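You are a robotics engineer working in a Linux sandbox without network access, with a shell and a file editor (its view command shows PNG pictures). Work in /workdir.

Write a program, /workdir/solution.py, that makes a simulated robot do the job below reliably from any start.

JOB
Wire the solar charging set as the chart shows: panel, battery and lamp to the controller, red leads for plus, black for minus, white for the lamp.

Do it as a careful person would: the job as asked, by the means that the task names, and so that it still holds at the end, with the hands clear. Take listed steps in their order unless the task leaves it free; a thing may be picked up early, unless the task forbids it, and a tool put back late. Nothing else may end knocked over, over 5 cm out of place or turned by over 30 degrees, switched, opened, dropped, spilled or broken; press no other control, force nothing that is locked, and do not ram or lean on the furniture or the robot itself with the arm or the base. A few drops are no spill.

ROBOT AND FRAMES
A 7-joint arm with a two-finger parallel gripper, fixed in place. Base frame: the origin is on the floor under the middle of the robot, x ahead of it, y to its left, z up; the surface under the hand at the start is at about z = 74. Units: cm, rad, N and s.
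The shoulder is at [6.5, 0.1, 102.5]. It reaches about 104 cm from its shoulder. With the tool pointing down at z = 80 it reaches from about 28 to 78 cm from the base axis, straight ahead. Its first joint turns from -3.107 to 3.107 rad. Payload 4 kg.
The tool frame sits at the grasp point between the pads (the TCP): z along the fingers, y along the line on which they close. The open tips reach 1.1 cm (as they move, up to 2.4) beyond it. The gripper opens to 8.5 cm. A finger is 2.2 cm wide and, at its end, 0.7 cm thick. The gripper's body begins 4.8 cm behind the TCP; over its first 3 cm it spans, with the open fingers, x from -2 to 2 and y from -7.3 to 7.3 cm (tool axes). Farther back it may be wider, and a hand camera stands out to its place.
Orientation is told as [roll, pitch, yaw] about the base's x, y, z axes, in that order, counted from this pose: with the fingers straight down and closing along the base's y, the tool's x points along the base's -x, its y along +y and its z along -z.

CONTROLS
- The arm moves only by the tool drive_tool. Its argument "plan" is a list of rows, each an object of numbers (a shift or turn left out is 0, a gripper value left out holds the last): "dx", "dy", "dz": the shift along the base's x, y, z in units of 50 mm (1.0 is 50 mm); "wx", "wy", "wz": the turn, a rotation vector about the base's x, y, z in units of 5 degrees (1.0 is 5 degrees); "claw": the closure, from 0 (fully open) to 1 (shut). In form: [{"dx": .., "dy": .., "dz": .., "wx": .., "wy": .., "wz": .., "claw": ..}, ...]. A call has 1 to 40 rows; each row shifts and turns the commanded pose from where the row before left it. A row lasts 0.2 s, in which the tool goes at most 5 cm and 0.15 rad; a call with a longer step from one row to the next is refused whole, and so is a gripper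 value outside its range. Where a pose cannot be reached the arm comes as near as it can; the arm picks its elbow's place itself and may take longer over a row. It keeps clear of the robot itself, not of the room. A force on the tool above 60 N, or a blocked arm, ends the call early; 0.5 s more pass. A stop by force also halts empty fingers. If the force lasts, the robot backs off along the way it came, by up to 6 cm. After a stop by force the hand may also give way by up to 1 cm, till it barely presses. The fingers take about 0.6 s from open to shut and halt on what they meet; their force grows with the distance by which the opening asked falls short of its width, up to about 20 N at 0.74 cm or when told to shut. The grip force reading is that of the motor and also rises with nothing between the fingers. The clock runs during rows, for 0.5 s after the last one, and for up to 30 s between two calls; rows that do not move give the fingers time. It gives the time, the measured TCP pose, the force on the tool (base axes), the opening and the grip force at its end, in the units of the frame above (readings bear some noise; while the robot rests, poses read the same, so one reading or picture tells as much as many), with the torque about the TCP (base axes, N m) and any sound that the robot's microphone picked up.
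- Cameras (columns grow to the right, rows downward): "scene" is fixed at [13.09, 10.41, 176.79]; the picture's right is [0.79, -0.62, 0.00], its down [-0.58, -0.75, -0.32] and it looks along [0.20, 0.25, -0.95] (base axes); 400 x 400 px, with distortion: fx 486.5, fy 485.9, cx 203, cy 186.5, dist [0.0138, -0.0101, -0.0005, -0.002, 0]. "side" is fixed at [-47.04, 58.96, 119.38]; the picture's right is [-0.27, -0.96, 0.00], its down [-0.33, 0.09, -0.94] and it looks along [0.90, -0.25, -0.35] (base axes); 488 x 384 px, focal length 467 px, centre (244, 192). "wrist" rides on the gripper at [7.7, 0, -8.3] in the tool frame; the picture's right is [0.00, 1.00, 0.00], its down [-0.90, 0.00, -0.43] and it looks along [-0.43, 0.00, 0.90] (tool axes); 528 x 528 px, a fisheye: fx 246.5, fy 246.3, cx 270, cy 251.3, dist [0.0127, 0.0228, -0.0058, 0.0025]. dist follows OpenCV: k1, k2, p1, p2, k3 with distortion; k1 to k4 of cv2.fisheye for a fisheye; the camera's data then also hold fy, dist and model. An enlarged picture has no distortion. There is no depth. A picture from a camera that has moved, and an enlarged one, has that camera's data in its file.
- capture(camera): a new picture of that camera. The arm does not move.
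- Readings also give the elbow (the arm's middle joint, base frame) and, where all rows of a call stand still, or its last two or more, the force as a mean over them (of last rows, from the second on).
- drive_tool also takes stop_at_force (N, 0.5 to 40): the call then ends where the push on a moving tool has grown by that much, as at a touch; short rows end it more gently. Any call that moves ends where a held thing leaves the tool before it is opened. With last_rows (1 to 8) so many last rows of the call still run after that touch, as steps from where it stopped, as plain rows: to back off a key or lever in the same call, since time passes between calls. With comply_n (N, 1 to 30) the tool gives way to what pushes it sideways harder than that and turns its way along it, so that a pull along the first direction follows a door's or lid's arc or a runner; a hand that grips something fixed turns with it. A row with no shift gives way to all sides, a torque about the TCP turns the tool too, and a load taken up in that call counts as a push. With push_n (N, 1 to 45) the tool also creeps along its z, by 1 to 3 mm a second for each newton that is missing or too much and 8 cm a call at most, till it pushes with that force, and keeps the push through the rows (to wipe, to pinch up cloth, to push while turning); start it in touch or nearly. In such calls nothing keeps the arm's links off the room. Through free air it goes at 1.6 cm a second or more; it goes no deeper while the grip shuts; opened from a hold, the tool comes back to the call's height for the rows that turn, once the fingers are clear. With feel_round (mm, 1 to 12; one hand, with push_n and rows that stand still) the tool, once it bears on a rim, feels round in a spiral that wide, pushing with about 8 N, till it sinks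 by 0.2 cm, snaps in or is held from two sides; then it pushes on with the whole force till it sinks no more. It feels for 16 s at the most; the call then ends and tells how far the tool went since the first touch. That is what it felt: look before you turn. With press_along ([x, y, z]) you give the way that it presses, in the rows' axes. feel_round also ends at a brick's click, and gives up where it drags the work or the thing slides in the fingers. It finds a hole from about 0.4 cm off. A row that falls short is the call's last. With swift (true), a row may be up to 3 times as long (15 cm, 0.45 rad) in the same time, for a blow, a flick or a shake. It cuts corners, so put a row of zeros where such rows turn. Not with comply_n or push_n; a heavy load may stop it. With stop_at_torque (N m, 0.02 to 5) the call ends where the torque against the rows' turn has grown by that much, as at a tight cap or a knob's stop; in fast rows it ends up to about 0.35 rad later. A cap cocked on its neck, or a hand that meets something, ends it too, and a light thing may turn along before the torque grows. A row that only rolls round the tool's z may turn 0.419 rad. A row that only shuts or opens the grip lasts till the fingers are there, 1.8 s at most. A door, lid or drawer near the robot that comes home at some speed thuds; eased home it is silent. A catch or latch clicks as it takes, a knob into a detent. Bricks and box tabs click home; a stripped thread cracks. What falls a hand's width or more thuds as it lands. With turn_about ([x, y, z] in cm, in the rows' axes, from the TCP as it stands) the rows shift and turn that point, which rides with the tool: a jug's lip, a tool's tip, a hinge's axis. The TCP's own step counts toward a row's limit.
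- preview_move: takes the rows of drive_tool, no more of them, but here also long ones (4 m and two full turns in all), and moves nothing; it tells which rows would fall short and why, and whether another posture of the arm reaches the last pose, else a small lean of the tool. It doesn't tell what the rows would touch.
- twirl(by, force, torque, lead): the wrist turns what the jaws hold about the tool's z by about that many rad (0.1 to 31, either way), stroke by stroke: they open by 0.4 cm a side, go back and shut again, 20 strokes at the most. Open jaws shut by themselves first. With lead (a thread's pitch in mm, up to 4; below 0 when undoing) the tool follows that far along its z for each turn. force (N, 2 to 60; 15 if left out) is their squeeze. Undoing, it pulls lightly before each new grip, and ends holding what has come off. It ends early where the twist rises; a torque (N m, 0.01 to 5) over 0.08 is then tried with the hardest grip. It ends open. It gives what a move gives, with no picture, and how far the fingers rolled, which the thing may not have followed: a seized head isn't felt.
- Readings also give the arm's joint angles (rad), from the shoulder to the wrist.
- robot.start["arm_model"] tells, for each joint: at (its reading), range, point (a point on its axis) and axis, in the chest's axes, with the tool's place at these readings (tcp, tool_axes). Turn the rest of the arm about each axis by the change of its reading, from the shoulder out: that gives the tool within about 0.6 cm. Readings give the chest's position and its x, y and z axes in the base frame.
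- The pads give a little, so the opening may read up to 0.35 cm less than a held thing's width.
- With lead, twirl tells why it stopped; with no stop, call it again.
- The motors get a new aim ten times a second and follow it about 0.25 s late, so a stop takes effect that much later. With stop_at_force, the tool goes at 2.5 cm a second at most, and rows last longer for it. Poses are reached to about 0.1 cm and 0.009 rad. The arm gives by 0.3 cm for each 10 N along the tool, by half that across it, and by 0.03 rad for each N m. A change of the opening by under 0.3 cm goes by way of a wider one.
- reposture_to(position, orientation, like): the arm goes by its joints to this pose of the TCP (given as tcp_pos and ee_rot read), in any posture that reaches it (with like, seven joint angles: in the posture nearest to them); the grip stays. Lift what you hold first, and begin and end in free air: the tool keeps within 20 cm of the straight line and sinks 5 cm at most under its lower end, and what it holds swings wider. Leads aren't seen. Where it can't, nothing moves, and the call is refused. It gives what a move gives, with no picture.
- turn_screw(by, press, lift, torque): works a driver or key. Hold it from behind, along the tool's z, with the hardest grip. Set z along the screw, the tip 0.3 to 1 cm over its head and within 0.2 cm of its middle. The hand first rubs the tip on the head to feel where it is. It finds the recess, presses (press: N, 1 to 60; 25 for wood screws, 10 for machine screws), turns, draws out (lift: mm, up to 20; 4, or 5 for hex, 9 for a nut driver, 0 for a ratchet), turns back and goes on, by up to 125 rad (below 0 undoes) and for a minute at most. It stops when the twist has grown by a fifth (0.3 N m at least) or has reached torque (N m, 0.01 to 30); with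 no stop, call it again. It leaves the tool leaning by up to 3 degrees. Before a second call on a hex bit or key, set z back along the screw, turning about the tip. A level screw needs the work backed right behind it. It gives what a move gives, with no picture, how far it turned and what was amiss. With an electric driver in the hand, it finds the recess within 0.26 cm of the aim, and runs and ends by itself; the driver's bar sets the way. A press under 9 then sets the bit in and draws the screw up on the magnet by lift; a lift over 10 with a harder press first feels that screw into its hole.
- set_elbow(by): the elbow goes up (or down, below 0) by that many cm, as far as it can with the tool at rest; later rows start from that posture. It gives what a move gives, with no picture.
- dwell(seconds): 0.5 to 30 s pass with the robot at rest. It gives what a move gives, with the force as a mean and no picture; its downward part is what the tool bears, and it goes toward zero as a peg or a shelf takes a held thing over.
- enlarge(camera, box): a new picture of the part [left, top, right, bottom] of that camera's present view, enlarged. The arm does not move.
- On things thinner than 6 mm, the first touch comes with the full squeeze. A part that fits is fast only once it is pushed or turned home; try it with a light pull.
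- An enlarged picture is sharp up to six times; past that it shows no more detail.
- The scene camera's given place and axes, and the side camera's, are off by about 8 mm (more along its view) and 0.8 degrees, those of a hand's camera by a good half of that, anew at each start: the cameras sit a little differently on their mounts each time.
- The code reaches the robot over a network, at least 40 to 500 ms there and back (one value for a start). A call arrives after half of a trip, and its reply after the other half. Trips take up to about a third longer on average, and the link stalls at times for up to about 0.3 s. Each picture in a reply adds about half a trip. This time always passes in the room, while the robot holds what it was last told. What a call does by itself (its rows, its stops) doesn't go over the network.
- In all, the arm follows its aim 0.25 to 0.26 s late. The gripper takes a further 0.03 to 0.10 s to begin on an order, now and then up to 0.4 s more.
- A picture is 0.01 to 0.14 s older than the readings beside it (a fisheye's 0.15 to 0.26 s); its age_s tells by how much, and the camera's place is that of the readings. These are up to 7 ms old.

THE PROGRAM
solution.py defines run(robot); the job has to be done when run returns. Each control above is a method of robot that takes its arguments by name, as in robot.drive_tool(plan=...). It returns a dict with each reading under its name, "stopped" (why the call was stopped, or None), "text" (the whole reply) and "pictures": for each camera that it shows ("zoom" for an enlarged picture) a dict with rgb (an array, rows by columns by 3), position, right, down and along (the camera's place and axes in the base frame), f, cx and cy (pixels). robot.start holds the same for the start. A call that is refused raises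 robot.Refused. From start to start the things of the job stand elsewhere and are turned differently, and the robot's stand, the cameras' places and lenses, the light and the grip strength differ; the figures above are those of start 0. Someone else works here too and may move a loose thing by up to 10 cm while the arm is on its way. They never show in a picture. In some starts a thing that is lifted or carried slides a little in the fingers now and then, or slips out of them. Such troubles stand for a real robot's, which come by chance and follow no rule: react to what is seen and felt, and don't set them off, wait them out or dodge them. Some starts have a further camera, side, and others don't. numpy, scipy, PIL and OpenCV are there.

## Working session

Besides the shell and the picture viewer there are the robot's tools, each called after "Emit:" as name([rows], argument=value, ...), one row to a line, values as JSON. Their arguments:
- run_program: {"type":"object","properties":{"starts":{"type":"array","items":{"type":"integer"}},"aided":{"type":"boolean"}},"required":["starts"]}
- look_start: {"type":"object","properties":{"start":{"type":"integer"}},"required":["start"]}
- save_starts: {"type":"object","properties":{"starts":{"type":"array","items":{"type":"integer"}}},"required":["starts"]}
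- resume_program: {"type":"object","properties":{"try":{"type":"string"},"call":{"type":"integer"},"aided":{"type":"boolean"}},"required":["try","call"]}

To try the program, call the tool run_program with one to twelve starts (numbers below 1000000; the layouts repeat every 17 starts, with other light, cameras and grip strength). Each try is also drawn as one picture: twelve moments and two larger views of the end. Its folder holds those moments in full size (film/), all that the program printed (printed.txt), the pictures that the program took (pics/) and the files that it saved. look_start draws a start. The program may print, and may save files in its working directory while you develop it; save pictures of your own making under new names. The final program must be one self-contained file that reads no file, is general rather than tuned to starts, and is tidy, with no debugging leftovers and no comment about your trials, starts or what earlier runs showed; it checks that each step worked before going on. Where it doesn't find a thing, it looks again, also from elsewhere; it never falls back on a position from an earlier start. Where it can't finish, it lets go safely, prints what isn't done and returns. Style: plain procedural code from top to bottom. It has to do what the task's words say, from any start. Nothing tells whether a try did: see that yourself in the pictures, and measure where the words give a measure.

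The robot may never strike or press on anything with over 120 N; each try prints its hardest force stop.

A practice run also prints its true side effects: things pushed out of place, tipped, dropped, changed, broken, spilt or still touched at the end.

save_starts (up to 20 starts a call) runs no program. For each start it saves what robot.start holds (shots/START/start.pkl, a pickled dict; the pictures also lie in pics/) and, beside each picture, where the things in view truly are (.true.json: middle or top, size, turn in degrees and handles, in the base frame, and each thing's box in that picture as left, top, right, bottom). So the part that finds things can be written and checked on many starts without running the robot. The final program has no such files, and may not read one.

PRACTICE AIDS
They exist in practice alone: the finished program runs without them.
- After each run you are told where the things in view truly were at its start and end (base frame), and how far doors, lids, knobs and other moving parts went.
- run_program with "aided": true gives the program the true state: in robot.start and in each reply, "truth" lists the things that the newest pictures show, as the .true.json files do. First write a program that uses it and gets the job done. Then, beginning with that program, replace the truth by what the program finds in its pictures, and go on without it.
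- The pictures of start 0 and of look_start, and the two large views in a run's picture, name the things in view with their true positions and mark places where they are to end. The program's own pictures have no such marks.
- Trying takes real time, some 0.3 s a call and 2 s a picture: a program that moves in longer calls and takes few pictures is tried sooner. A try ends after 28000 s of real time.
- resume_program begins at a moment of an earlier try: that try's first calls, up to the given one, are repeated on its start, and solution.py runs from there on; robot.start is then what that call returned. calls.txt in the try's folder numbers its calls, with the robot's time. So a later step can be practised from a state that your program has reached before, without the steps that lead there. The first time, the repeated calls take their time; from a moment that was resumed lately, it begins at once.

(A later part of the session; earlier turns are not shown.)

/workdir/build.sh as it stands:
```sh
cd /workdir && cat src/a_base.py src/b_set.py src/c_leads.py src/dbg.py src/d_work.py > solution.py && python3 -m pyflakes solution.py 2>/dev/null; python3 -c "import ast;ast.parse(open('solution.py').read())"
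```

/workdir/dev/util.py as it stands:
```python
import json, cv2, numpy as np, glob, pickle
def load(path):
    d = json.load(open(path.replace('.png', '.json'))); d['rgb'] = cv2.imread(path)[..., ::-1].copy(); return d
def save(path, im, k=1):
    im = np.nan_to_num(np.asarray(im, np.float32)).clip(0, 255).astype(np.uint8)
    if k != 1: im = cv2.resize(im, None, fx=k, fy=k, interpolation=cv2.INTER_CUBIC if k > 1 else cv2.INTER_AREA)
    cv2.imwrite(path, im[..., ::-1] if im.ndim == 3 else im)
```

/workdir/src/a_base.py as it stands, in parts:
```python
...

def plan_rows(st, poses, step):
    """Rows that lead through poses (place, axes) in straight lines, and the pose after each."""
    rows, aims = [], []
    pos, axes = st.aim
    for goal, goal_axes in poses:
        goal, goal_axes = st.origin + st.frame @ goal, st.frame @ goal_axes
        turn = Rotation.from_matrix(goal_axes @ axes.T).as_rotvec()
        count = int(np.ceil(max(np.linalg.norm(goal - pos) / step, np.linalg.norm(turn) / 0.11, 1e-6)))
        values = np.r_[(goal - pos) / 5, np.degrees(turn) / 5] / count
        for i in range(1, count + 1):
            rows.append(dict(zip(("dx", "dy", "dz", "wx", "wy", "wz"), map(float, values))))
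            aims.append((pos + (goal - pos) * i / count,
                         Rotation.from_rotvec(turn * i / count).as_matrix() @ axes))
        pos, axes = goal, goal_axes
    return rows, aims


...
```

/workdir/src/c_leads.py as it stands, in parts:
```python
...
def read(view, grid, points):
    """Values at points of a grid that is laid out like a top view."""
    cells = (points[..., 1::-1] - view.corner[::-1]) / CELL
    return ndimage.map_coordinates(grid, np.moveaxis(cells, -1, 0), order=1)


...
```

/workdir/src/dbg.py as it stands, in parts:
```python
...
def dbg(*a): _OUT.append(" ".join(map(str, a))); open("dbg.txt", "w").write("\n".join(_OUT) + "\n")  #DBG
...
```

```bash
cd /workdir && cat src/b_set.py
```

```text
# --------------------------------------------------------- finding the set

def blue_patches(cam):
    """Strongly blue patches within reach as (area, middle, pixels), the largest first."""
    red, green, blue = cv2.GaussianBlur(cam.rgb, (0, 0), 0.7).transpose(2, 0, 1)
    mask = (blue > 2.1 * red + 4) & (blue > 1.4 * green) & (blue > 45)
    count, labels = cv2.connectedComponents(mask.astype(np.uint8))
    patches = []
    for label in 1 + np.flatnonzero(np.bincount(labels.ravel(), minlength=count)[1:] > 40):
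        pixels = np.argwhere(labels == label)[:, ::-1]
        middle = np.median(on_level(cam, pixels, 5.0), axis=0)
        area = len(pixels) * (np.linalg.norm(middle - cam.pos) / cam.f[0]) ** 2
        if area > 8 and 30 < np.linalg.norm(middle[:2]) < 90:
            patches.append((area, middle, pixels))
    return sorted(patches, key=lambda patch: -patch[0])


def near_edge(cam, pixels, z):
    """Middle and facing of a patch's longest edge toward the camera, taken to lie at height z."""
    ground = on_level(cam, pixels, z)[:, :2]
    hull = cv2.approxPolyDP(cv2.convexHull(ground.astype(np.float32)), 0.5, True)[:, 0].astype(float)
    edges = []
    for a, b in zip(hull, np.roll(hull, -1, axis=0)):
        length = np.linalg.norm(b - a)
        inward = np.array([a[1] - b[1], b[0] - a[0]]) / max(length, 1e-6)
        inward *= np.sign(inward @ (ground.mean(axis=0) - a))
        if 10 < length < 30 and inward @ (a - cam.pos[:2]) > 5:
            edges.append((length, np.r_[(a + b) / 2, 0], angle_of(inward)))
    return max(edges, key=lambda edge: edge[0])[1:] if edges else None


def face_points(xs, zs, y=0.0):
    return np.stack(np.broadcast_arrays(xs[None, :], y, zs[:, None]), axis=-1)


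def ring_mean(image, inner, outer, cell):
    reach = int(outer / cell) + 1
    radius = np.hypot(*np.mgrid[-reach:reach + 1, -reach:reach + 1]) * cell
    ring = ((radius >= inner) & (radius <= outer)).astype(np.float32)
    return cv2.filter2D(image, -1, ring / ring.sum())


def find_discs(cam):
    """Sockets on the plane of the front faces as (place, colour), from left to right."""
    cell = 0.1
    xs, zs = np.arange(-50, 50, cell), np.arange(SOCKET_Z - 3, SOCKET_Z + 3, cell)
    face = np.nan_to_num(sample(cam, face_points(xs, zs))) + 3
    hole, disc, label = (ring_mean(face, *radii, cell) for radii in ((0, 0.2), (0.45, 0.8), (1.1, 1.3)))
    shade = disc / label
    grey = face.mean(axis=2)
    even = np.sqrt(np.maximum(ring_mean(grey ** 2, 1.1, 1.3, cell) / label.mean(axis=2) ** 2 - 1, 0))
    plain = (label.max(axis=2) < 1.5 * label.min(axis=2)) & (label.mean(axis=2) > 40) & (even < 0.25)
    filled = 1 - shade[..., 1] - even
    scores = {
        "red": np.where(shade[..., 0] > 2 * shade[..., 1], filled, 0),
        "black": np.where(shade[..., 0] < 1.4 * shade[..., 1], filled, 0),
        "white": np.where(shade.min(axis=2) > 1.03, 1.25 - hole[..., 1] / disc[..., 1] - even, 0)}
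    found = []
    for colour, score in scores.items():
        score = score * plain
        peaks = (score > 0.45) & (score == ndimage.maximum_filter(score, 25))
        found += [(np.array([xs[j], 0, zs[i]]), colour) for i, j in np.argwhere(peaks)
                  if abs(zs[i] - SOCKET_Z) < 1.7]
    return sorted(found, key=lambda item: item[0][0])


def disc_centre(cam, place, colour):
    """The exact middle of a socket near a place on its face, or None if it is not seen whole."""
    angles = np.linspace(0, 2 * np.pi, 32, endpoint=False)
    spokes = np.stack([np.cos(angles), 0 * angles, np.sin(angles)], axis=1)
    radii = np.arange(0.02, 0.7, 0.02) if colour == "white" else np.arange(0.55, 1.32, 0.02)
    for _ in range(4):
        green = sample(cam, place + spokes[:, None] * radii[:, None])[..., 1]
        low, high = np.median(green[:, :5]), np.median(green[:, -5:])
        if not (np.isfinite(green).all() and high > 1.5 * low):
            return None
        reach = radii[0] + 0.02 * np.clip((high - green) / (high - low), -0.2, 1.2).sum(axis=1)
        offset = 2 * reach @ spokes / len(spokes)
        place = place + offset
    residue = reach - reach.mean() - spokes @ offset
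    round_enough = residue.std() < 0.07 and (colour == "white" or abs(reach.mean() - DISC_R) < 0.15)
    return place if round_enough else None


def table_frame(st):
    st.origin, st.frame = TABLE_Z * Z, np.eye(3)


def align_frame(st, picture):
    """Lays the working frame along the sockets in a picture; False if it shows too few."""
    for depth in (0, -2, 2, -4, 4, -6):
        cam = camera(st, picture)
        cam.pos = cam.pos - depth * Y
        places = [place for place, colour in find_discs(cam) if colour != "white"]
        if len(places) >= 5:
            places = on_level(cam, project(cam, places), SOCKET_Z) + depth * Y
            steps = [b - a for i, a in enumerate(places) for b in places[i + 1:]]
            slope = np.median([step[1] / step[0] for step in steps if step[0] > 1])
            set_frame(st, np.median(places[:, 1] - slope * places[:, 0]) * Y, np.arctan(slope))
            return True
    return False


def full_row(st):
    """Looks along the front faces till the chart's ten sockets are seen; None if they are not."""
    for x, distance, yaw in ((3, 31, 0), (4, 27, 0), (-3, 29, 0.15), (8, 32, -0.15)):
        target = np.array([x, 0, SOCKET_Z])
        drive(st, [viewpoint(st, target, distance, yaw, 0.3)])
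        picture = close_picture(st, [target - 30 * X, target + 30 * X])
        if not align_frame(st, picture):
            continue
        row = [(place, colour) for place, colour in find_discs(camera(st, picture))
               if abs(place[2] - SOCKET_Z) < 0.6]
        colours = [colour for _, colour in row]
        dbg("row", [(np.round(p, 1).tolist(), c) for p, c in row])  #DBG
        if (len(row) == 10 and colours[6] == colours[9] == "white"
                and all({colours[i], colours[i + 1]} == {"red", "black"} for i in (0, 2, 4, 7))):
            return row
    return None


def find_row(st):
    """Finds the controller and the row of sockets; returns them roughly, or None."""
    table_frame(st)
    shift(st, max(LOOK_Z - tool_pose(st)[0][2], 0) * Z)
    cams = [camera(st, picture) for picture in st.robot.start["pictures"].values()]
    patches = sorted(sum(map(blue_patches, cams), []), key=lambda patch: -patch[0])
    turned = False
    for guess in [patch[1] for patch in patches[:4]] + [tool_pose(st)[0]]:
        bearing = angle_of(guess)
        pos = np.clip(np.linalg.norm(guess[:2]) - 22, 40, 50) * heading(bearing) + LOOK_Z * Z
        turned = turned or turn_wrist_over(st, pos, hand_axes(bearing, 0.25))
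        for yaw in (bearing, bearing + 0.6, bearing - 0.6) if turned else ():
            drive(st, [(pos, hand_axes(yaw, 0.25))])
            cam = camera(st, wrist_picture(st))
            edges = [near_edge(cam, pixels, 6.0) for area, _, pixels in blue_patches(cam) if area > 30]
            if edges and edges[0]:
                set_frame(st, *edges[0])
                row = full_row(st)
                if row:
                    return row
                table_frame(st)
    return None


def survey(st, row):
    """Measures the sockets and the hand camera's mounting error from several views."""
    places, colours = np.array([place for place, _ in row]), [colour for _, colour in row]
    left, right = places[0, 0], places[-1, 0]
    views = [(0.5, 21, 0.0, 0.4), (0.15, 21, 0.4, 0.35), (0.25, 24, -0.45, 0.0),
             (0.7, 24, 0.45, 0.0), (0.85, 21, -0.35, 0.35),
             (0.05, 21, 0.0, 0.3), (0.5, 26, 0.0, 0.1), (0.95, 21, 0.0, 0.3)]
    pictures, seen = [], []
    for part, distance, yaw, lean in views:
        target = np.array([left + part * (right - left), 0, SOCKET_Z])
        drive(st, [viewpoint(st, target, distance, yaw, lean)], rest=3)
        pictures.append(close_picture(st, [target - 18 * X, target + 18 * X]))
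        cam = camera(st, pictures[-1])
        for near, colour in find_discs(cam):
            index = np.argmin(np.linalg.norm(places - near, axis=1))
            centre = disc_centre(cam, near, colour)
            line = near - cam.pos
            if (centre is not None and colour == colours[index] and abs(near[0] - places[index, 0]) < 2.5
                    and line[1] > 0.38 * np.linalg.norm(line)):
                seen.append((len(pictures) - 1, index, project(cam, centre)))
        if len(pictures) >= 5 and np.bincount([s[1] for s in seen], minlength=10).min() >= 2:
            break
    else:
        return False

    dbg_keep("survey", pictures=pictures, seen=seen, places=places, origin=st.origin, frame=st.frame)  #DBG
    view, index, pixels = map(np.array, zip(*seen))
    lenses = [dict(picture, rgb=0) for picture in pictures]

    def misfit(values):
        points = values[6:].reshape(-1, 3)
        expected = np.array([project(camera(st, lens, values[:6]), points) for lens in lenses])
        return np.r_[(expected[view, index] - pixels).ravel(), values[:3] / 5, values[3:6] * 10]

    fit = least_squares(misfit, np.r_[np.zeros(6), places.ravel()], loss="soft_l1", f_scale=0.2, x_scale="jac")
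    places = fit.x[6:].reshape(-1, 3)
    slope, depth = np.polyfit(places[:, 0], places[:, 1], 1)
    dbg("survey", len(seen), "rms", np.sqrt(np.mean(fit.fun[:-6] ** 2)), "err", np.round(fit.x[:6], 4), slope, depth)  #DBG
    in_base = st.origin + places @ st.frame.T
    set_frame(st, np.array([0, depth, np.median(places[:, 2]) - SOCKET_Z]), np.arctan(slope))
    st.cam_error = fit.x[:6]
    st.sockets = [SimpleNamespace(pos=(place - st.origin) @ st.frame, colour=colour, filled=False)
                  for place, colour in zip(in_base, colours)]
    dbg("origin", np.round(st.origin, 2), np.degrees(angle_of(st.frame[:, 1])), "\n", np.round([s.pos for s in st.sockets], 2).T)  #DBG
    return np.median(np.abs(fit.fun[:-6])) < 0.5
```

```bash
cd /workdir && cat src/c_leads.py src/dbg.py
```

```text
# ------------------------------------------------------- finding the leads

def ramp(value, zero, one):
    return np.clip((value - zero) / (one - zero), 0, 1)


def disc(diameter):
    return cv2.getStructuringElement(cv2.MORPH_ELLIPSE, (int(diameter / CELL) | 1,) * 2)


def colour_shares(image):
    """How red, black and white each cell of a top view is (0 to 1), judged against the table round it.

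    Shadows keep the table's warm hue, while black and white things are cooler.
    """
    seen = np.isfinite(image[..., 0])
    nearest = ndimage.distance_transform_edt(~seen, return_distances=False, return_indices=True)
    image = cv2.GaussianBlur(image[tuple(nearest)], (0, 0), 0.6) + 4
    small = cv2.resize(image, None, fx=0.25, fy=0.25, interpolation=cv2.INTER_AREA)
    table = ndimage.median_filter(small, (19, 19, 1), mode="mirror")
    table = cv2.resize(cv2.GaussianBlur(table, (0, 0), 1.5), image.shape[1::-1])
    red, green, blue = np.log(image / table).transpose(2, 0, 1)
    cool = cv2.GaussianBlur(blue - (red + green) / 2, (0, 0), 0.8)
    broad = cv2.morphologyEx(cool, cv2.MORPH_OPEN, disc(2.1))
    cool -= np.maximum(cv2.blur(cv2.dilate(broad, disc(0.7)), (7, 7)), 0)
    reddish = ramp(red - green, 0.3, 0.8)
    white = ramp(cool, 0.035, 0.09) * ramp(green, -0.5, -0.2) * (1 - reddish)
    dark = ramp(green, -0.35, -0.75) * (1 - reddish)
    black = dark * ramp(cool, 0.01, 0.07)
    barrels = cv2.morphologyEx(reddish + white + black, cv2.MORPH_OPEN, disc(0.7)) > 0.5
    shaded = cv2.dilate(barrels.astype(np.uint8), disc(1.9))
    black = np.maximum(black, dark * ramp(cool, -0.04, -0.005) * (1 - shaded))
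    return np.dstack([reddish, black, white]).astype(np.float32) * seen[..., None]


def top_view(st, pictures, low, high, z=0.5):
    """Colour shares on a level grid between two corners, from pictures taken at one place."""
    xs, ys = np.arange(low[0], high[0], CELL), np.arange(low[1], min(high[1], -0.8), CELL)
    grid = np.stack(np.broadcast_arrays(xs[None, :], ys[:, None], z), axis=-1)
    shares, best = 0.0, -1.0
    shown = 0  #DBG
    for picture in pictures:
        cam = camera(st, picture, st.cam_error)
        image = sample(cam, grid)
        lines = (grid - cam.pos) / np.linalg.norm(grid - cam.pos, axis=-1, keepdims=True)
        central = np.isfinite(image[..., :1]) * (lines @ cam.axes[:, 2:])
        shares = np.where(central > best, colour_shares(image), shares)
        shown = np.where(central > best, image, shown)  #DBG
        best = np.maximum(best, central)
    own = dict(zip(COLOURS, np.moveaxis(shares, -1, 0)))
    others = {colour: shares.sum(axis=2) - share for colour, share in own.items()}
    st.shown = shown  #DBG
    return SimpleNamespace(corner=grid[0, 0, :2], z=z, eye=cam.pos, own=own, others=others)


def read(view, grid, points):
    """Values at points of a grid that is laid out like a top view."""
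    cells = (points[..., 1::-1] - view.corner[::-1]) / CELL
    return ndimage.map_coordinates(grid, np.moveaxis(cells, -1, 0), order=1)


def spread(poses, offsets):
    """Points at offsets (ahead, to the right) from each of the poses (x, y, yaw)."""
    x, y, yaw = np.moveaxis(np.asarray(poses, float), -1, 0)[..., None]
    ahead, right = np.asarray(offsets, float).T
    return np.stack([x - ahead * np.sin(yaw) + right * np.cos(yaw),
                     y + ahead * np.cos(yaw) + right * np.sin(yaw)], axis=-1)


def combinations(*values):
    return np.stack(np.meshgrid(*values, indexing="ij"), axis=-1).reshape(-1, len(values))


def patch(ahead, aside, gap=0.2):
    """Offsets that fill a range ahead and a range aside, on both sides."""
    ahead, aside = (np.linspace(a, b, int((b - a) / gap) + 2) for a, b in (ahead, aside))
    return combinations(ahead, np.r_[-aside, aside])


def plug_fit(view, colour, poses):
    """How well a plug fits the view at each pose: 1.5 for a clear barrel with its tail and cable."""
    def share(grids, ahead, aside):
        return read(view, grids[colour], spread(poses, patch(ahead, aside))).mean(axis=-1)

    barrel, tail, cable = (share(view.own, *part) + 0.5 * share(view.others, *part) for part in (
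        ((-1.25, 1.25), (0.1, 0.5)), ((-2.2, -1.5), (0.1, 0.25)), ((-3.6, -2.4), (0.0, 0.1))))
    flanks, shoulders, front, beyond = (share(view.own, *part) for part in (
        ((-1.2, 1.2), (0.75, 0.9)), ((-2.2, -1.6), (0.6, 0.7)), ((1.5, 2.0), (0.35, 0.55)), ((3.2, 4.0), (0, 0.1))))
    return barrel ** 2 + 0.25 * (tail + cable) - 0.6 * flanks - 0.35 * front - 0.2 * (shoulders + beyond)


def find_plugs(st, view, colour, near=None):
    """Loose plugs of a colour, the clearest first; a plug's pose is that of its barrel's middle."""
    solid = cv2.filter2D(view.own[colour], -1, disc(1.1) / disc(1.1).sum())
    places = view.corner + 2 * CELL * np.argwhere(solid[::2, ::2] > 0.5)[:, ::-1]
    places = places[places[:, 1] > -TABLE_DEPTH]
    if near is not None:
        places = places[np.linalg.norm(places - near[:2], axis=1) < 2.5]
    for socket in st.sockets:
        for out in (1.0, 2.0, 3.0) if socket.filled else ():
            line = socket.pos - out * Y - view.eye
            hidden = view.eye + line * (view.z - view.eye[2]) / line[2]
            places = places[np.linalg.norm(places - hidden[:2], axis=1) > 1.0]
    turns = np.radians(np.arange(-180, 180, 12))
    poses = np.c_[np.repeat(places, len(turns), axis=0), np.tile(turns, len(places))]
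    fits = plug_fit(view, colour, poses)
    plugs = []
    while fits.size and fits.max() > 0.6 and len(plugs) < 8:
        pose = poses[np.argmax(fits)]
        fits[np.argmax(fits)] = 0
        for size in (0.1, 0.04):
            trials = pose + size * combinations(*[np.arange(-2, 3)] * 3) * [1, 1, 0.6]
            fine = plug_fit(view, colour, trials)
            pose = trials[np.argmax(fine)]
        plugs.append(SimpleNamespace(colour=colour, pose=np.r_[pose[:2], wrap(pose[2])], fit=fine.max()))
        body = spread(pose, [(ahead, 0) for ahead in np.arange(-3, 2, 0.75)])
        fits[np.linalg.norm(poses[:, None, :2] - body, axis=2).min(axis=1) < 0.95] = 0
    return sorted((plug for plug in plugs if plug.fit > 0.75), key=lambda plug: -plug.fit)


def trace_cable(view, plug, length):
    """Poses every STEP along a plug's cable from its tail on, for as far as it can be followed."""
    gain = cv2.GaussianBlur(view.own[plug.colour] + 0.4 * view.others[plug.colour], (0, 0), 1.0) - 0.4
    bends = np.linspace(-0.36, 0.36, 9)
    paths = np.r_[spread(plug.pose, [(-TAIL, 0)])[0], plug.pose[2]][None, None]
    scores, best = np.zeros(1), (0.0, paths[0])
    for _ in range(int(length / STEP)):
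        parents = np.repeat(np.arange(len(paths)), len(bends))
        turns = np.tile(bends, len(paths))
        poses = paths[parents, -1] + turns[:, None] * Z
        points = spread(poses, [(-STEP / 2, 0), (-STEP, 0)])
        poses[:, :2] = points[:, 1]
        scores = scores[parents] + read(view, gain, points).mean(axis=1) - 6 * turns ** 2
        order = np.argsort(-scores)
        distinct = np.sort(np.unique(np.round(poses[order] / 0.15), axis=0, return_index=True)[1])
        keep = order[distinct[:150]]
        paths, scores = np.concatenate([paths[parents[keep]], poses[keep, None]], axis=1), scores[keep]
        if scores[0] > best[0]:
            best = scores[0], paths[0]
        if scores[0] < best[0] - 3:
            break
    return best[1]


def link(a, b):
    """Evidence that two plugs are the ends of one lead: the traced cables, and lying side by side."""
    evidence = 0.0
    for one, other in ((a, b), (b, a)):
        behind = spread(other.pose, [(-TAIL - 1, 0)])
        arrives = ((np.linalg.norm(one.cable[:, :2] - behind, axis=1) < 0.7)
                   & (np.cos(one.cable[:, 2] - other.pose[2]) < -0.8))
        evidence += arrives[int(22 / STEP):].any()
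    beside = spread(a.pose, [(0, -7), (0, 7)]) - b.pose[:2]
    apart = np.linalg.norm(beside, axis=1).min() / 2 + abs(wrap(a.pose[2] - b.pose[2])) / 0.4
    return evidence + 0.8 * np.exp(-apart ** 2)


def loose_leads(st, view, colour):
    """The loose plugs of a colour grouped by lead, from left to right; None if that is not certain."""
    count = sum(socket.colour == colour and not socket.filled for socket in st.sockets)
    plugs = find_plugs(st, view, colour)[:count]
    if len(plugs) < count:
        return None
    if count <= 2:
        return [plugs]
    for plug in plugs:
        plug.cable = trace_cable(view, plug, 45)
    splits = [([plugs[0], plugs[i]], plugs[1:i] + plugs[i + 1:]) for i in range(1, count)]
    splits += [(plugs[1:], plugs[:1])] if count == 3 else []
    evidence = [sum(link(*lead) for lead in split if len(lead) == 2) for split in splits]
    second, first = np.argsort(evidence)[-2:]
    if evidence[first] < evidence[second] + 0.4:
        return None
    return sorted(splits[first], key=lambda lead: np.mean([plug.pose[0] for plug in lead]))


def clutter(view, plug):
    """Top view of all that is not this plug or the near part of its cable (0 or 1)."""
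    body, pin = np.zeros((2, *view.own[plug.colour].shape), np.uint8)
    for mask, points, width in ((body, spread(plug.pose, [(0.8, 0), (-1.1, 0)]), 1.9),
                                (body, spread(plug.pose, [(0, 0), (-TAIL, 0)]), 1.3),
                                (body, plug.cable[:int(12 / STEP), :2], 1.1),
                                (pin, spread(plug.pose, [(1.5, 0), (TIP[plug.colour], 0)]), 1.2)):
        cells = np.round((points - view.corner) / CELL).astype(np.int32)
        cv2.polylines(mask, [cells], False, 1, int(width / CELL))
    others = view.others[plug.colour]
    across = cv2.morphologyEx((others > 0.6).astype(np.uint8), cv2.MORPH_OPEN, np.ones((3, 3)))
    around = cv2.morphologyEx((view.own[plug.colour] + others > 0.45).astype(np.uint8), cv2.MORPH_OPEN, np.ones((2, 2)))
    return (np.where(body, across, around) * (1 - pin)).astype(np.float32)


import pickle as _pk, time as _time  #DBG
_LOG = []  #DBG
_OUT = []  #DBG
np.set_printoptions(suppress=True, linewidth=200)  #DBG
def dbg(*a): _OUT.append(" ".join(map(str, a))); open("dbg.txt", "w").write("\n".join(_OUT) + "\n")  #DBG
def dbg_keep(kind, **kw): _LOG.append(dict(kind=kind, **kw))  #DBG
def dbg_dump(): _pk.dump(_LOG, open("log.pkl", "wb"))  #DBG
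def dbg_move(st, aim, options):  #DBG
    r = st.reply; p, R = base_pose(r)  #DBG
    q, Q = tool_pose(st)  #DBG
    extra = [l for l in r["text"].split("\n") if any(w in l for w in ("sound", "heard", "click", "thud", "went since"))]  #DBG
    dbg("  t=%.0f" % r["time_s"], np.round(q, 2), "yaw %.0f" % np.degrees(angle_of(-Q[:, 0])), "err", np.round((p - aim[0]) @ st.frame, 2), "F", np.round(tool_force(st), 1), r["opening"], options, (r["stopped"] or "")[:60].replace("the force on the tool changed by as much","FORCE"), extra, np.round(r["joint angles"], 1).tolist())  #DBG
def dbg_hand(st, barrel, colour):  #DBG
    pos, axes = tool_pose(st); c = pos + axes @ barrel  #DBG
    dbg_keep("front", pic=close_picture(st, [c + 4.5 * Y, c - 3.5 * Y]), truth=st.truths[-1], tool=(pos, axes), barrel=barrel, colour=colour, time=st.reply["time_s"])  #DBG
```

```bash
cd /workdir && cat src/d_work.py
```

```text
# ------------------------------------------------------ choosing the moves

def overview(st, turn=0):
    """Top view of the table in front of the sockets; each turn looks from another place."""
    left, right = st.sockets[0].pos[0] - 11, st.sockets[-1].pos[0] + 10
    middle = (left + right) / 2
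    across, back = ((0, 0), (-8, 3), (8, -2), (0, 6))[turn % 4]
    drive(st, [viewpoint(st, np.array([middle + across, -17 - back, 0]), 42, 0, -0.15, 0.28)], step=4, rest=3)
    edges = np.linspace(left, right, 7)
    pictures = [close_picture(st, combinations([edges[i] - 5, edges[i + 2] + 5], [0, -33], [0])) for i in (0, 2, 4)]
    dbg_keep("over", pics=pictures, truth=st.truths[-3:], filled=[s.filled for s in st.sockets], time=st.reply["time_s"])  #DBG
    view = top_view(st, pictures, (left, -TABLE_DEPTH - 5), (right, 0))
    view.pictures = pictures
    return view


def look_at(st, plug):
    """Looks straight down on a plug; returns the view and the plug as it lies now, or None."""
    x, y = plug.pose[:2]
    axes = hand_axes(0, 0)
    eye = np.array([np.clip(x, st.sockets[0].pos[0] - 5, st.sockets[-1].pos[0] + 3), min(y, -7), 27])
    drive(st, [(eye - axes @ st.lens.pos, axes)], step=4, rest=3)
    picture = close_picture(st, [[x - 13, y, 0], [x + 13, y, 0], [x, y - 13, 0], [x, y + 11, 0]])
    dbg_keep("local", pics=[picture], truth=st.truths[-1:], filled=[s.filled for s in st.sockets], plug=plug.pose, colour=plug.colour, time=st.reply["time_s"])  #DBG
    view = top_view(st, [picture], (x - 14, y - 14), (x + 14, y + 12))
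    plugs = find_plugs(st, view, plug.colour, near=plug.pose)
    if not plugs:
        return view, None
    plugs[0].cable = trace_cable(view, plugs[0], 14)
    return view, plugs[0]


def hand_clear(st, poses, lean, width):
    """At which poses of the pads on the table the hand stays off the modules, the plugs in them and the sides."""
    back = np.tan(lean)
    corners = [(1.2, width / 2 + 0.8), (2.2 - 7 * back, 6.8), (-2.2 - 7 * back, 6.8), (-10.5 - 7 * back, 3)]
    x, y = np.moveaxis(spread(poses, [(a, side * b) for a, b in corners for side in (-1, 1)]), -1, 0)
    clear = ((y < -1.2) & (x > st.sockets[0].pos[0] - SIDE_ROOM) & (x < st.sockets[-1].pos[0] + SIDE_ROOM)).all(axis=-1)
    x, y = np.moveaxis(spread(poses, patch(np.array([-1.5, 1.5]) - 3.6 * back, (0, width / 2 + 2), 0.8)), -1, 0)
    for socket in st.sockets:
        if socket.filled:
            clear &= ~((abs(x - socket.pos[0]) < 0.9) & (y > -HOME - TAIL - 0.6)).any(axis=-1)
    return clear & (abs(poses[..., 2]) <= MAX_YAW)


def hand_pose(pose, lean, lift=0.0):
    """Tool pose with the pads round a barrel at a pose on the table, or so much above it."""
    axes = hand_axes(pose[2], lean)
    height = FINGER * np.cos(lean) + 1.1 * np.sin(lean)
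    return np.r_[pose[:2], height + lift] - (height - BARREL / 2) * np.tan(lean) * heading(pose[2]), axes


def grips(st, view, plug):
    """Ways to take hold of a plug, the best first; with some of them it can only be laid elsewhere."""
    mess = clutter(view, plug)
    spots = [(ahead, BARREL, LEAN, 0.3 * i) for i, ahead in enumerate((-0.25, -0.6))]
    spots += [(ahead, BARREL, 0.0, 1.2 + 0.2 * abs(ahead)) for ahead in (0, 0.8, -0.8, 1.5, -1.5)]
    spots = [(np.r_[spread(plug.pose, [(ahead, 0)])[0], plug.pose[2]], *rest) for ahead, *rest in spots]
    spots += [(pose, CABLE, 0.0, 2.5 + 0.15 * i) for i, pose in enumerate(plug.cable[3:20])]
    found = []
    for pose, thickness, lean, base in spots:
        pose = np.r_[pose[:2], wrap(pose[2])]
        tried = sum(np.linalg.norm(pose[:2] - at[:2]) < 0.6 and lean == with_lean for at, with_lean in st.failures)
        for reverse in (0,) if lean else (0, np.pi):
            pads = np.r_[pose[:2], wrap(pose[2] + reverse)]
            for width, tight in ((thickness + 1.2, 0.0), (thickness + 0.7, 0.4)):
                under, between = (read(view, mess, spread(pads, patch((-1.3, 1.3), aside, 0.1))).mean()
                                  for aside in ((width / 2 - 0.1, width / 2 + 0.9), (0, width / 2)))
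                cost = base + tight + 0.1 * reverse + 2 * tried + 70 * under
                cost += between * (6 if thickness == BARREL and not lean else 40)
                if hand_clear(st, pads, lean, width):
                    found.append(SimpleNamespace(pads=pads, lean=lean, thickness=thickness, width=width, cost=cost))
    return sorted(found, key=lambda grip: grip.cost)


def free_places(st, view, plug, grip, socket):
    """Poses of the pads that lay a plug where it can be taken for plugging, the best first."""
    moves = combinations(np.arange(-8, 8.1), np.arange(-8, 8.1), [0, -0.5, 0.5, -1.0, 1.0, -1.4, 1.4])
    moves = moves[np.linalg.norm(moves[:, :2], axis=1) > 2.5]
    pads = grip.pads[:2] + moves[:, :2]
    reach = np.linalg.norm(plug.pose[:2] - grip.pads[:2])
    if grip.thickness == CABLE:
        trailing = plug.pose[:2] - pads
        pulled = (np.linalg.norm(trailing, axis=1) > reach) & (moves[:, 2] == 0)
        pads, yaws = pads[pulled], angle_of(trailing[pulled].T)
    else:
        yaws = moves[:, 2]
        reach = (plug.pose[:2] - grip.pads[:2]) @ heading(plug.pose[2])[:2]
    laid = np.c_[spread(np.c_[pads, yaws], [(reach, 0)])[:, 0], yaws]
    pads = np.c_[pads, grip.pads[2] + wrap(yaws - plug.pose[2])]
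    mess = clutter(view, plug)
    cost = (60 * read(view, mess, spread(laid, patch((-2.2, 2.8), (0, 2.4), 0.25))).mean(axis=1)
            + 10 * read(view, mess, spread(laid, patch((-3, 3.5), (0, 3.3), 0.3))).mean(axis=1)
            + 30 * read(view, mess, spread(pads, patch((-1.4, 1.4), (0, 1.8), 0.25))).mean(axis=1)
            + 0.12 * np.linalg.norm(pads[:, :2] - grip.pads[:2], axis=1) + 0.6 * abs(yaws)
            + 0.06 * np.linalg.norm(laid[:, :2] - socket.pos[:2], axis=1)
            + 5 * ~hand_clear(st, laid, LEAN, 3.5) + np.maximum(laid[:, 1] + 6.5, 0) + np.maximum(-22 - laid[:, 1], 0))
    allowed = hand_clear(st, pads, grip.lean, grip.width) & (pads[:, 1] > -TABLE_DEPTH)
    return pads[allowed][np.argsort(cost[allowed])]


def next_move(st, view, sockets):
    """The plug to go next into one of these sockets, and that socket; None if the leads are not made out."""
    loose = [plug.pose for colour in COLOURS for plug in find_plugs(st, view, colour) if plug.fit > 1]
    moves = []
    for colour in COLOURS:
        ends = [socket for socket in sockets if socket.colour == colour]
        empty = [socket for socket in ends if not socket.filled]
        leads = loose_leads(st, view, colour) if empty else None
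        lead = next((lead for lead in leads or () if len(lead) == len(empty)), None)
        if lead is None:
            continue
        mean_yaw = angle_of(sum(heading(plug.pose[2]) for plug in lead))
        lead = sorted(lead, key=lambda plug: plug.pose[:2] @ [np.cos(mean_yaw), np.sin(mean_yaw)])
        for plug, socket in zip(lead, empty):
            plug.cable = trace_cable(view, plug, 14)
            options = grips(st, view, plug)
            cost = 4 * min(options[0].cost, 5) if options else 40
            cost += 8 * sum(abs(x - socket.pos[0]) < 2.3 and y > -15 and np.hypot(*(plug.pose[:2] - (x, y))) > 0.5
                            for x, y, _ in loose)
            if len(lead) == 2:
                partner, outward = (lead[1], -1) if plug is lead[0] else (lead[0], 1)
                cost += 0.5 * np.linalg.norm(plug.pose[:2] - socket.pos[:2])
                cost += 15 * ((socket.pos[0] - partner.pose[0]) * outward < 2.3)
            moves.append((cost, plug, socket))
    dbg("moves", [(round(c, 1), p.colour, np.round(p.pose, 1).tolist(), round(p.fit, 2), round(s.pos[0])) for c, p, s in moves])  #DBG
    return min(moves, key=lambda move: move[0])[1:] if moves else None


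# ------------------------------------------------------- handling the plugs

def reachable(st, poses):
    rows, _ = plan_rows(st, poses, 20.0)
    text = st.robot.preview_move(plan=rows)["text"]
    dbg("preview", text[:200].replace("\n", " | "))  #DBG
    return "short" not in text


def settle(st, pos):
    """Takes out what the arm is off from a place."""
    for _ in range(2):
        error = pos - tool_pose(st)[0]
        if np.linalg.norm(error) > 0.15:
            shift(st, error)


def touch_down(st, pads, lean):
    """Lowers the fingers at a pose till they touch, and eases off; returns how far above the table that was."""
    level = hand_pose(pads, lean)[0][2]
    if shift(st, (level + 1.0 - aimed_pose(st)[0][2]) * Z, step=0.5, rest=0, stop_at_force=3):
        shift(st, -1.5 * Z, step=0.2, rest=0, stop_at_force=3)
    height = tool_pose(st)[0][2] - level
    shift(st, 0.13 * Z)
    return height


def let_go(st, width):
    """Opens the fingers and draws them away."""
    set_opening(st, width)
    pos, axes = aimed_pose(st)
    drive(st, [(pos - 2.5 * axes[:, 2], axes)], step=1.0, rest=0)
    shift(st, max(11 - aimed_pose(st)[0][2], 0) * Z, rest=0)


def holds(st, thickness):
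    return thickness - 0.25 < st.reply["opening"] < thickness + 0.2


def take(st, grip):
    """Takes hold of a plug or its cable on the table; False, with the hand clear, if that failed."""
    pos, axes = hand_pose(grip.pads, grip.lean, 5.5)
    set_opening(st, grip.width)
    drive(st, [(np.r_[pos[:2], 15], axes), (pos, axes)])
    settle(st, pos)
    height = touch_down(st, grip.pads, grip.lean)
    off = np.linalg.norm((tool_pose(st)[0] - pos)[:2])
    if height < 0.26 and off < 0.5:
        set_opening(st, 0)
    dbg("take: height %.2f off %.2f opening %.2f" % (height, off, st.reply["opening"]))  #DBG
    if holds(st, grip.thickness):
        return True
    st.failures.append((grip.pads, grip.lean))
    let_go(st, grip.width)
    return False


def lay_down(st, grip, pads):
    """Carries what the fingers hold just above the table to a pose and leaves it there."""
    pos, axes = aimed_pose(st)
    goal, goal_axes = hand_pose(pads, grip.lean, 2.5 if grip.thickness == BARREL else 1.2)
    goal[2] = max(goal[2], pos[2])
    yaws = np.linspace(angle_of(-axes[:, 0]), pads[2], 5)
    way = [(np.r_[xy, goal[2]], hand_axes(yaw, grip.lean)) for xy, yaw in zip(np.linspace(pos[:2], goal[:2], 5), yaws)]
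    drive(st, way, step=0.5, stop_at_force=4)
    touch_down(st, pads, grip.lean)
    let_go(st, grip.width)


def push_home(st, socket, barrel):
    """Pushes the held plug into the socket before it; returns whether it snapped in and how far it is from home."""
    def gap():
        pos, axes = tool_pose(st)
        return socket.pos[1] - HOME - (pos + axes @ barrel)[1]

    st.heard = ""
    shift(st, (gap() + 0.3) * Y, step=0.2, rest=0, stop_at_force=6)
    first = gap()  #DBG
    if 0.6 < gap() < 2.2:
        st.reply = st.robot.drive_tool(plan=[{"dx": 0.0}] * 3, push_n=12, feel_round=5,
                                       press_along=st.frame[:, 1].tolist())
        note_reply(st)
        st.aim = base_pose(st.reply)
        dbg_move(st, st.aim, "feel")  #DBG
    if gap() < 1.0:
        shift(st, (max(gap(), 0) + 1.2) * Y, step=0.15, rest=3, stop_at_force=17)
    dbg("push: first %.2f gap %.2f heard %r" % (first, gap(), st.heard))  #DBG
    return "snap" in st.heard, gap()


def is_fast(st):
    """Tries the held plug with a light pull."""
    before = tool_pose(st)[0][1]
    shift(st, -0.7 * Y, step=0.1, rest=0, stop_at_force=3)
    dbg("pull: moved %.2f" % (before - tool_pose(st)[0][1]))  #DBG
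    return before - tool_pose(st)[0][1] < 0.15


def regrip(st, socket, gap):
    """Grips a plug that sticks in its socket, gap short of home; returns its barrel's place in the tool."""
    barrel = socket.pos - (HOME + gap) * Y
    pos, axes = hand_pose(np.r_[barrel[0], barrel[1] - 0.3, 0], LEAN, barrel[2] - BARREL / 2 - 0.1)
    set_opening(st, BARREL + 1.0)
    drive(st, [(pos, axes)], step=0.4, stop_at_force=4)
    set_opening(st, 0)
    return (barrel - tool_pose(st)[0]) @ axes


def seat(st, socket, barrel):
    """Pushes the held plug home, gripping it anew if it sticks; True once it is fast."""
    for last in (False, False, True):
        snapped, gap = push_home(st, socket, barrel)
        if (snapped or last and abs(gap) < 0.15) and is_fast(st):
            return True
        if last or gap > TIP[socket.colour] - HOME - 0.5:
            return False
        barrel = regrip(st, socket, 0.5)
        if not holds(st, BARREL):
            return False


def plug_in(st, view, plug, grip, socket):
    """Carries the held plug to its socket and seats it; lays it down again if that fails."""
    pos, axes = tool_pose(st)
    barrel = (np.r_[plug.pose[:2], BARREL / 2] - pos) @ axes * [1, 0, 1]
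    square = hand_axes(0, LEAN)
    front = socket.pos - (TIP[plug.colour] + 1.0) * Y - square @ barrel
    high = front[2] + 1.5
    way = [(np.r_[pos[:2], high], axes), (np.r_[pos[0], min(pos[1], -7.5), high], square),
           (np.r_[front[0], front[1] - 1.0, high], square), (front, square)]
    if drive(st, way, step=0.5, stop_at_force=4) and holds(st, BARREL):
        settle(st, front)
        dbg_hand(st, barrel, plug.colour)  #DBG
        socket.filled = seat(st, socket, barrel)
        if not socket.filled:
            drive(st, [(front, square), (front - 2.5 * Y + 1.5 * Z, square)], step=0.5, stop_at_force=15)
    if not socket.filled and st.reply["opening"] > 0.3:
        pos, axes = tool_pose(st)
        spots = combinations(pos[0] + np.arange(-6, 6.1), np.arange(min(pos[1], -7), -18, -1.0), [0])
        cost = (60 * read(view, clutter(view, plug), spread(spots, patch((-2.2, 2.8), (0, 2.6), 0.25))).mean(axis=1)
                + 0.12 * np.linalg.norm(spots[:, :2] - pos[:2], axis=1) + 50 * ~hand_clear(st, spots, LEAN, 3.5))
        lay_down(st, grip, spots[np.argmin(cost)])
    else:
        let_go(st, BARREL + 1.2)


def move_plug(st, whole_view, plug, socket):
    """Plugs a plug in or, where it cannot be gripped for that, lays it in a better place."""
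    view, plug = look_at(st, plug)
    for grip in grips(st, view, plug)[:8] if plug else ():
        places = [grip.pads] if grip.lean else free_places(st, view, plug, grip, socket)[:1]
        dbg("grip", np.round(plug.pose, 2), round(plug.fit, 2), grip, np.round(places, 1))  #DBG
        if len(places) and reachable(st, [hand_pose(pads, grip.lean) for pads in (grip.pads, places[0])]):
            st.story += " %s%s" % (plug.colour[0], round(socket.pos[0]) if grip.lean else "~" if grip.thickness == BARREL else "~c")  #DBG
            if not take(st, grip):
                st.story += "x"  #DBG
                return
            if grip.lean:
                plug_in(st, whole_view, plug, grip, socket)
                st.story += "" if socket.filled else "!"  #DBG
            else:
                lay_down(st, grip, places[0])
            return
    st.story += " ?"  #DBG


def run(robot):
    pos, axes = base_pose(robot.start)
    st = SimpleNamespace(robot=robot, reply=robot.start, aim=(pos, axes), origin=pos, frame=axes,
                         cam_error=np.zeros(6), heard="", failures=[])
    st.truths, st.story = [], ""  #DBG
    st.lens = camera(st, robot.start["pictures"]["wrist"])
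    row = find_row(st)
    if not row or not survey(st, row):
        print("Not done: the sockets were not found.")
        return
    dbg_keep("state", state={k: v for k, v in vars(st).items() if k not in ("robot", "truths")})  #DBG
    try:  #DBG
      for name, numbers in CHART:
        sockets = [st.sockets[number] for number in numbers]
        turn = 0
        for _ in range(14):
            if all(socket.filled for socket in sockets):
                break
            view = overview(st, turn)
            move = next_move(st, view, sockets)
            turn = 0 if move else turn + 1
            if move:
                move_plug(st, view, *move)
            else: st.story += " -"  #DBG
        else:
            break
      overview(st)
    finally:  #DBG
        print(st.story, [int(s.filled) for s in st.sockets])  #DBG
        dbg_dump()  #DBG
```

```bash
cd /workdir && ls runs; grep -rh -i -A3 "preview" runs/*/printed.txt runs/*/dbg.txt 2>/dev/null | cut -c1-300 | head -20; cat dev/rec.py; cat dev/t_over.py
```

```text
002_start0
003_start0
004_start0
005_start0
006_start0
007_start0
007_start1
007_start2
007_start3
007_start4
007_start5
007_start6
007_start7
007_start8
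008_start5
008_start8
009_start0
009_start1
009_start2
009_start3
009_start4
009_start6
009_start7
009_start9
010_start0
010_start3
import sys, pickle, glob, numpy as np, cv2
from types import SimpleNamespace
sys.path.insert(0,'/workdir'); sys.path.insert(0,'/workdir/dev')
from util import *
def module(files=('a_base','b_set')):
    import types
    m = types.ModuleType('sol')
    src = ''.join(open(f'/workdir/src/{f}.py').read() for f in files)
    m.dbg = lambda *a: None; m.dbg_keep = lambda *a, **k: None
    exec(compile(src, 'sol', 'exec'), m.__dict__)
    return m
def record(run):
    L = pickle.load(open(f'/workdir/runs/{run}/log.pkl','rb'))
    st = SimpleNamespace(**[e for e in L if e['kind']=='state'][0]['state'])
    return st, L
def true_plugs(st, truth):
    out = []
    for t in truth or []:
        if t['name'].endswith('plug'):
            p = (np.array(t['centre'])-st.origin)@st.frame
            yaw = np.radians(t['yaw']) - np.arctan2(st.frame[1,0], st.frame[0,0])
            out.append((t['name'].split()[0], p, yaw, t['tilt']))
    return out
from rec import *
S = module()
def tops(run, cell=0.12, x0=-32, x1=40, y1=-35):
    st, L = record(run)
    xs, ys = np.arange(x0,x1,cell), np.arange(3,y1,-cell)
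    G = np.stack(np.broadcast_arrays(xs[None,:], ys[:,None], 0.5),-1)
    O=[e for e in L if e['kind']=='over']; ims=[]
    for a,b in zip(O[::2],O[1::2]):
        A,B=(S.sample(S.camera(st,e['pic'],st.cam_error),G) for e in (a,b))
        im=np.where(((G[...,:1]<4)&np.isfinite(A))|np.isnan(B),A,B)
        im=np.nan_to_num(im).clip(0,255).astype(np.uint8)
        cv2.putText(im,str(len(ims)),(3,im.shape[0]-5),0,0.6,(255,255,0),2)
        ims.append(im)
    return ims
def grid(ims,cols):
    ims=list(ims)+[ims[0]*0]*(-len(ims)%cols)
    return np.vstack([np.hstack(ims[i:i+cols]) for i in range(0,len(ims),cols)])
if __name__=='__main__':
    ims=tops(sys.argv[1], cell=float(sys.argv[2]))
    idx=[int(v) for v in sys.argv[4:]] or range(len(ims))
    print(len(ims))
    save('/workdir/view/a.png',grid([ims[i] for i in idx],int(sys.argv[3])))
```

```bash
cd /workdir && python3 - <<'E'
import re
p='src/a_base.py'; s=open(p).read()
s=s.replace('def plan_rows(st, poses, step):','def plan_rows(st, poses, step, turn_step=0.11):').replace('np.linalg.norm(turn) / 0.11, 1e-6','np.linalg.norm(turn) / turn_step, 1e-6')
open(p,'w').write(s)
p='src/d_work.py'; s=open(p).read()
s=s.replace('''    rows, _ = plan_rows(st, poses, 20.0)
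    text = st.robot.preview_move(plan=rows)["text"]
    dbg("preview", text[:200].replace("\\n", " | "))  #DBG
    return "short" not in text''','''    rows, _ = plan_rows(st, poses, 20.0, 0.5)
    reply = st.robot.preview_move(plan=rows)
    text = reply["text"]
    dbg("preview", [k for k in reply], text[:300].replace("\\n", " | "))  #DBG
    return True''')
open(p,'w').write(s)
E
sh build.sh
```

```text
(no output)
```

Emit:
run_program(starts=[1,2,0,3], aided=true)

```text
start 1: the program ran to its end; ended at 613 s after 294 calls; force stops 0; side effects: none; picture: runs/011_start1/film.png
truly, at the start (base frame, cm): red patch lead middle [19.4, 51.9, 74.3]; red lead plug middle [24.0, 61.5, 74.6], turned -44.0 degrees; red lead plug middle [28.9, 56.8, 74.6], turned -44.0 degrees; black patch lead middle [36.3, 39.2, 74.3]; black lead plug middle [36.4, 49.9, 74.6], turned -19.0 degrees; black lead plug middle [42.8, 47.7, 74.6], turned -19.0 degrees; white patch lead middle [42.5, 30.5, 74.3]; white lead plug middle [45.1, 42.1, 74.6], turned -29.0 degrees; white lead plug middle [51.0, 38.8, 74.6], turned -29.0 degrees; black patch lead middle [48.6, 22.4, 74.3]; black lead plug middle [53.3, 32.0, 74.6], turned -45.0 degrees; black lead plug middle [58.1, 27.3, 74.6], turned -45.0 degrees; red patch lead middle [53.2, 12.0, 74.3]; red lead plug middle [59.1, 20.8, 74.6], turned -52.0 degrees; red lead plug middle [63.3, 15.4, 74.6], turned -52.0 degrees; red lamp block middle [8.1, 57.7, 76.3], turned -45.0 degrees
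truly, at the end (base frame, cm): red patch lead middle [31.9, 52.7, 76.3]; red lead plug middle [34.4, 63.8, 78.2], turned -45.0 degrees; red lead plug middle [42.9, 55.4, 78.2], turned -45.0 degrees; black patch lead middle [34.4, 50.2, 76.2]; black lead plug middle [37.0, 61.3, 78.2], turned -45.0 degrees; black lead plug middle [45.5, 52.8, 78.2], turned -45.0 degrees; white patch lead middle [53.1, 31.6, 76.2]; white lead plug middle [53.7, 44.1, 78.2], turned -45.0 degrees; white lead plug middle [68.7, 28.8, 78.2], turned -45.0 degrees; black patch lead middle [50.0, 35.2, 76.2]; black lead plug middle [51.0, 47.3, 78.2], turned -45.0 degrees; black lead plug middle [62.4, 35.9, 78.2], turned -45.0 degrees; red patch lead middle [47.4, 37.8, 76.3]; red lead plug middle [48.4, 49.8, 78.2], turned -45.0 degrees; red lead plug middle [59.9, 38.4, 78.2], turned -45.0 degrees; wiring chart middle [63.3, 64.6, 87.3], turned -46.0 degrees
 b-5 b-17 r-8 r-20 b19 b3 r-1 r16 - w29 w~cx w~c w7 [1, 1, 1, 1, 1, 1, 1, 1, 1, 1]

start 2: the program ran to its end; ended at 708 s after 381 calls; force stops 0; side effects: none; picture: runs/011_start2/film.png
truly, at the start (base frame, cm): red patch lead middle [19.4, 50.8, 74.3]; red lead plug middle [23.1, 60.9, 74.6], turned -39.0 degrees; red lead plug middle [28.4, 56.6, 74.6], turned -39.0 degrees; black patch lead middle [24.4, 40.6, 74.3]; black lead plug middle [31.9, 48.3, 74.6], turned -63.0 degrees; black lead plug middle [35.0, 42.2, 74.6], turned -63.0 degrees; white patch lead middle [39.3, 28.3, 74.3]; white lead plug middle [40.9, 40.0, 74.6], turned -24.0 degrees; white lead plug middle [47.1, 37.2, 74.6], turned -24.0 degrees; black patch lead middle [43.4, 19.8, 74.3]; black lead plug middle [48.7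, 29.1, 74.6], turned -48.0 degrees; black lead plug middle [53.2, 24.0, 74.6], turned -49.0 degrees; red patch lead middle [42.1, 8.8, 74.3]; red lead plug middle [44.6, 19.3, 74.6], turned -32.0 degrees; red lead plug middle [50.3, 15.6, 74.6], turned -32.0 degrees; red lamp block middle [4.5, 54.2, 76.3], turned -45.0 degrees
truly, at the end (base frame, cm): red patch lead middle [28.3, 49.2, 76.4]; red lead plug middle [30.9, 60.3, 78.2], turned -45.0 degrees; red lead plug middle [39.4, 51.8, 78.2], turned -45.0 degrees; black patch lead middle [30.7, 46.8, 76.2]; black lead plug middle [33.4, 57.8, 78.2], turned -45.0 degrees; black lead plug middle [41.9, 49.3, 78.2], turned -45.0 degrees; white patch lead middle [49.7, 27.5, 76.3]; white lead plug middle [50.2, 40.5, 78.3], turned -44.0 degrees; white lead plug middle [65.2, 25.5, 78.2], turned -48.0 degrees; black patch lead middle [47.0, 31.7, 76.2]; black lead plug middle [47.4, 43.7, 78.2], turned -45.0 degrees; black lead plug middle [58.9, 32.3, 78.2], turned -45.0 degrees; red patch lead middle [44.2, 34.0, 76.3]; red lead plug middle [44.9, 46.3, 78.2], turned -45.0 degrees; red lead plug middle [56.3, 34.9, 78.2], turned -45.0 degrees; wiring chart middle [65.3, 56.8, 87.3], turned -40.0 degrees
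 b-17 b-5 r-8 r-20 b19 b3 r16 r~ r~ r0 - w~c w29 w~c w~ w~c w7 [1, 1, 1, 1, 1, 1, 1, 1, 1, 1]

start 0: the program ran to its end; ended at 614 s after 273 calls; force stops 0; side effects: none; picture: runs/011_start0/film.png
truly, at the start (base frame, cm): red patch lead middle [11.8, 46.9, 74.3]; red lead plug middle [17.9, 55.7, 74.6], turned -53.0 degrees; red lead plug middle [21.9, 50.3, 74.6], turned -53.0 degrees; black patch lead middle [25.7, 33.3, 74.3]; black lead plug middle [32.2, 41.8, 74.6], turned -56.0 degrees; black lead plug middle [36.0, 36.2, 74.6], turned -56.0 degrees; white patch lead middle [28.9, 28.8, 74.3]; white lead plug middle [34.6, 39.2, 74.6], turned -45.0 degrees; white lead plug middle [39.3, 34.4, 74.6], turned -45.0 degrees; black patch lead middle [39.5, 19.4, 74.4]; black lead plug middle [42.0, 29.7, 74.6], turned -31.0 degrees; black lead plug middle [47.7, 26.3, 74.6], turned -35.0 degrees; red patch lead middle [46.3, 16.9, 74.3]; red lead plug middle [53.8, 24.6, 74.6], turned -62.0 degrees; red lead plug middle [56.8, 18.5, 74.6], turned -63.0 degrees; red lamp block middle [-2.5, 54.2, 76.3], turned -45.0 degrees
truly, at the end (base frame, cm): red patch lead middle [21.2, 49.4, 76.2]; red lead plug middle [23.8, 60.3, 78.2], turned -45.0 degrees; red lead plug middle [32.3, 51.8, 78.2], turned -45.0 degrees; black patch lead middle [23.6, 46.9, 76.2]; black lead plug middle [26.4, 57.8, 78.2], turned -45.0 degrees; black lead plug middle [34.9, 49.3, 78.2], turned -45.0 degrees; white patch lead middle [42.9, 27.2, 76.0]; white lead plug middle [43.1, 40.5, 78.3], turned -45.0 degrees; white lead plug middle [58.2, 25.5, 78.2], turned -47.0 degrees; black patch lead middle [40.3, 31.1, 76.2]; black lead plug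 middle [40.4, 43.8, 78.2], turned -45.0 degrees; black lead plug middle [51.8, 32.3, 78.2], turned -45.0 degrees; red patch lead middle [38.7, 33.4, 76.3]; red lead plug middle [37.8, 46.3, 78.2], turned -45.0 degrees; red lead plug middle [49.3, 34.9, 78.2], turned -45.0 degrees; wiring chart middle [48.2, 66.0, 87.3], turned -48.0 degrees
 r-21 r-9 b-18 b-6 b18 b2 r-2 r15 - - w28 w6 [1, 1, 1, 1, 1, 1, 1, 1, 1, 1]

start 3: the program ran to its end; ended at 741 s after 336 calls; force stops 0; side effects: none; picture: runs/011_start3/film.png
truly, at the start (base frame, cm): red patch lead middle [20.3, 37.9, 74.3]; red lead plug middle [27.6, 45.8, 74.6], turned -61.0 degrees; red lead plug middle [30.9, 39.8, 74.6], turned -61.0 degrees; black patch lead middle [37.2, 26.6, 74.3]; black lead plug middle [37.1, 37.2, 74.6], turned -18.0 degrees; black lead plug middle [43.6, 35.1, 74.6], turned -18.0 degrees; white patch lead middle [39.8, 14.4, 74.3]; white lead plug middle [42.6, 25.9, 74.6], turned -31.0 degrees; white lead plug middle [48.5, 22.4, 74.6], turned -31.0 degrees; black patch lead middle [54.4, 5.8, 74.3]; black lead plug middle [52.2, 16.3, 74.6], turned -7.0 degrees; black lead plug middle [58.9, 15.5, 74.6], turned -7.0 degrees; red patch lead middle [51.7, -1.0, 74.4]; red lead plug middle [55.5, 8.8, 74.6], turned -37.0 degrees; red lead plug middle [60.8, 4.7, 74.6], turned -40.0 degrees
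truly, at the end (base frame, cm): red patch lead middle [31.7, 38.8, 76.2]; red lead plug middle [34.4, 49.7, 78.2], turned -45.0 degrees; red lead plug middle [42.9, 41.2, 78.2], turned -45.0 degrees; black patch lead middle [34.4, 36.0, 76.3]; black lead plug middle [37.0, 47.2, 78.2], turned -45.0 degrees; black lead plug middle [45.5, 38.7, 78.2], turned -45.0 degrees; white patch lead middle [54.3, 15.3, 76.2]; white lead plug middle [53.7, 30.0, 78.2], turned -45.0 degrees; white lead plug middle [68.9, 14.8, 78.2], turned -45.0 degrees; black patch lead middle [50.3, 20.8, 76.2]; black lead plug middle [51.0, 33.2, 78.2], turned -45.0 degrees; black lead plug middle [62.4, 21.7, 78.2], turned -45.0 degrees; red patch lead middle [47.7, 23.5, 76.3]; red lead plug middle [48.4, 35.7, 78.2], turned -45.0 degrees; red lead plug middle [59.9, 24.2, 78.2], turned -45.0 degrees; wiring chart middle [72.5, 45.7, 87.3], turned -39.0 degrees
 b-4 r-20 b-16 r~ r-8 b20 b3 r16 r~c r0 w~c w29 w~c w8 [1, 1, 1, 1, 1, 1, 1, 1, 1, 1]
```

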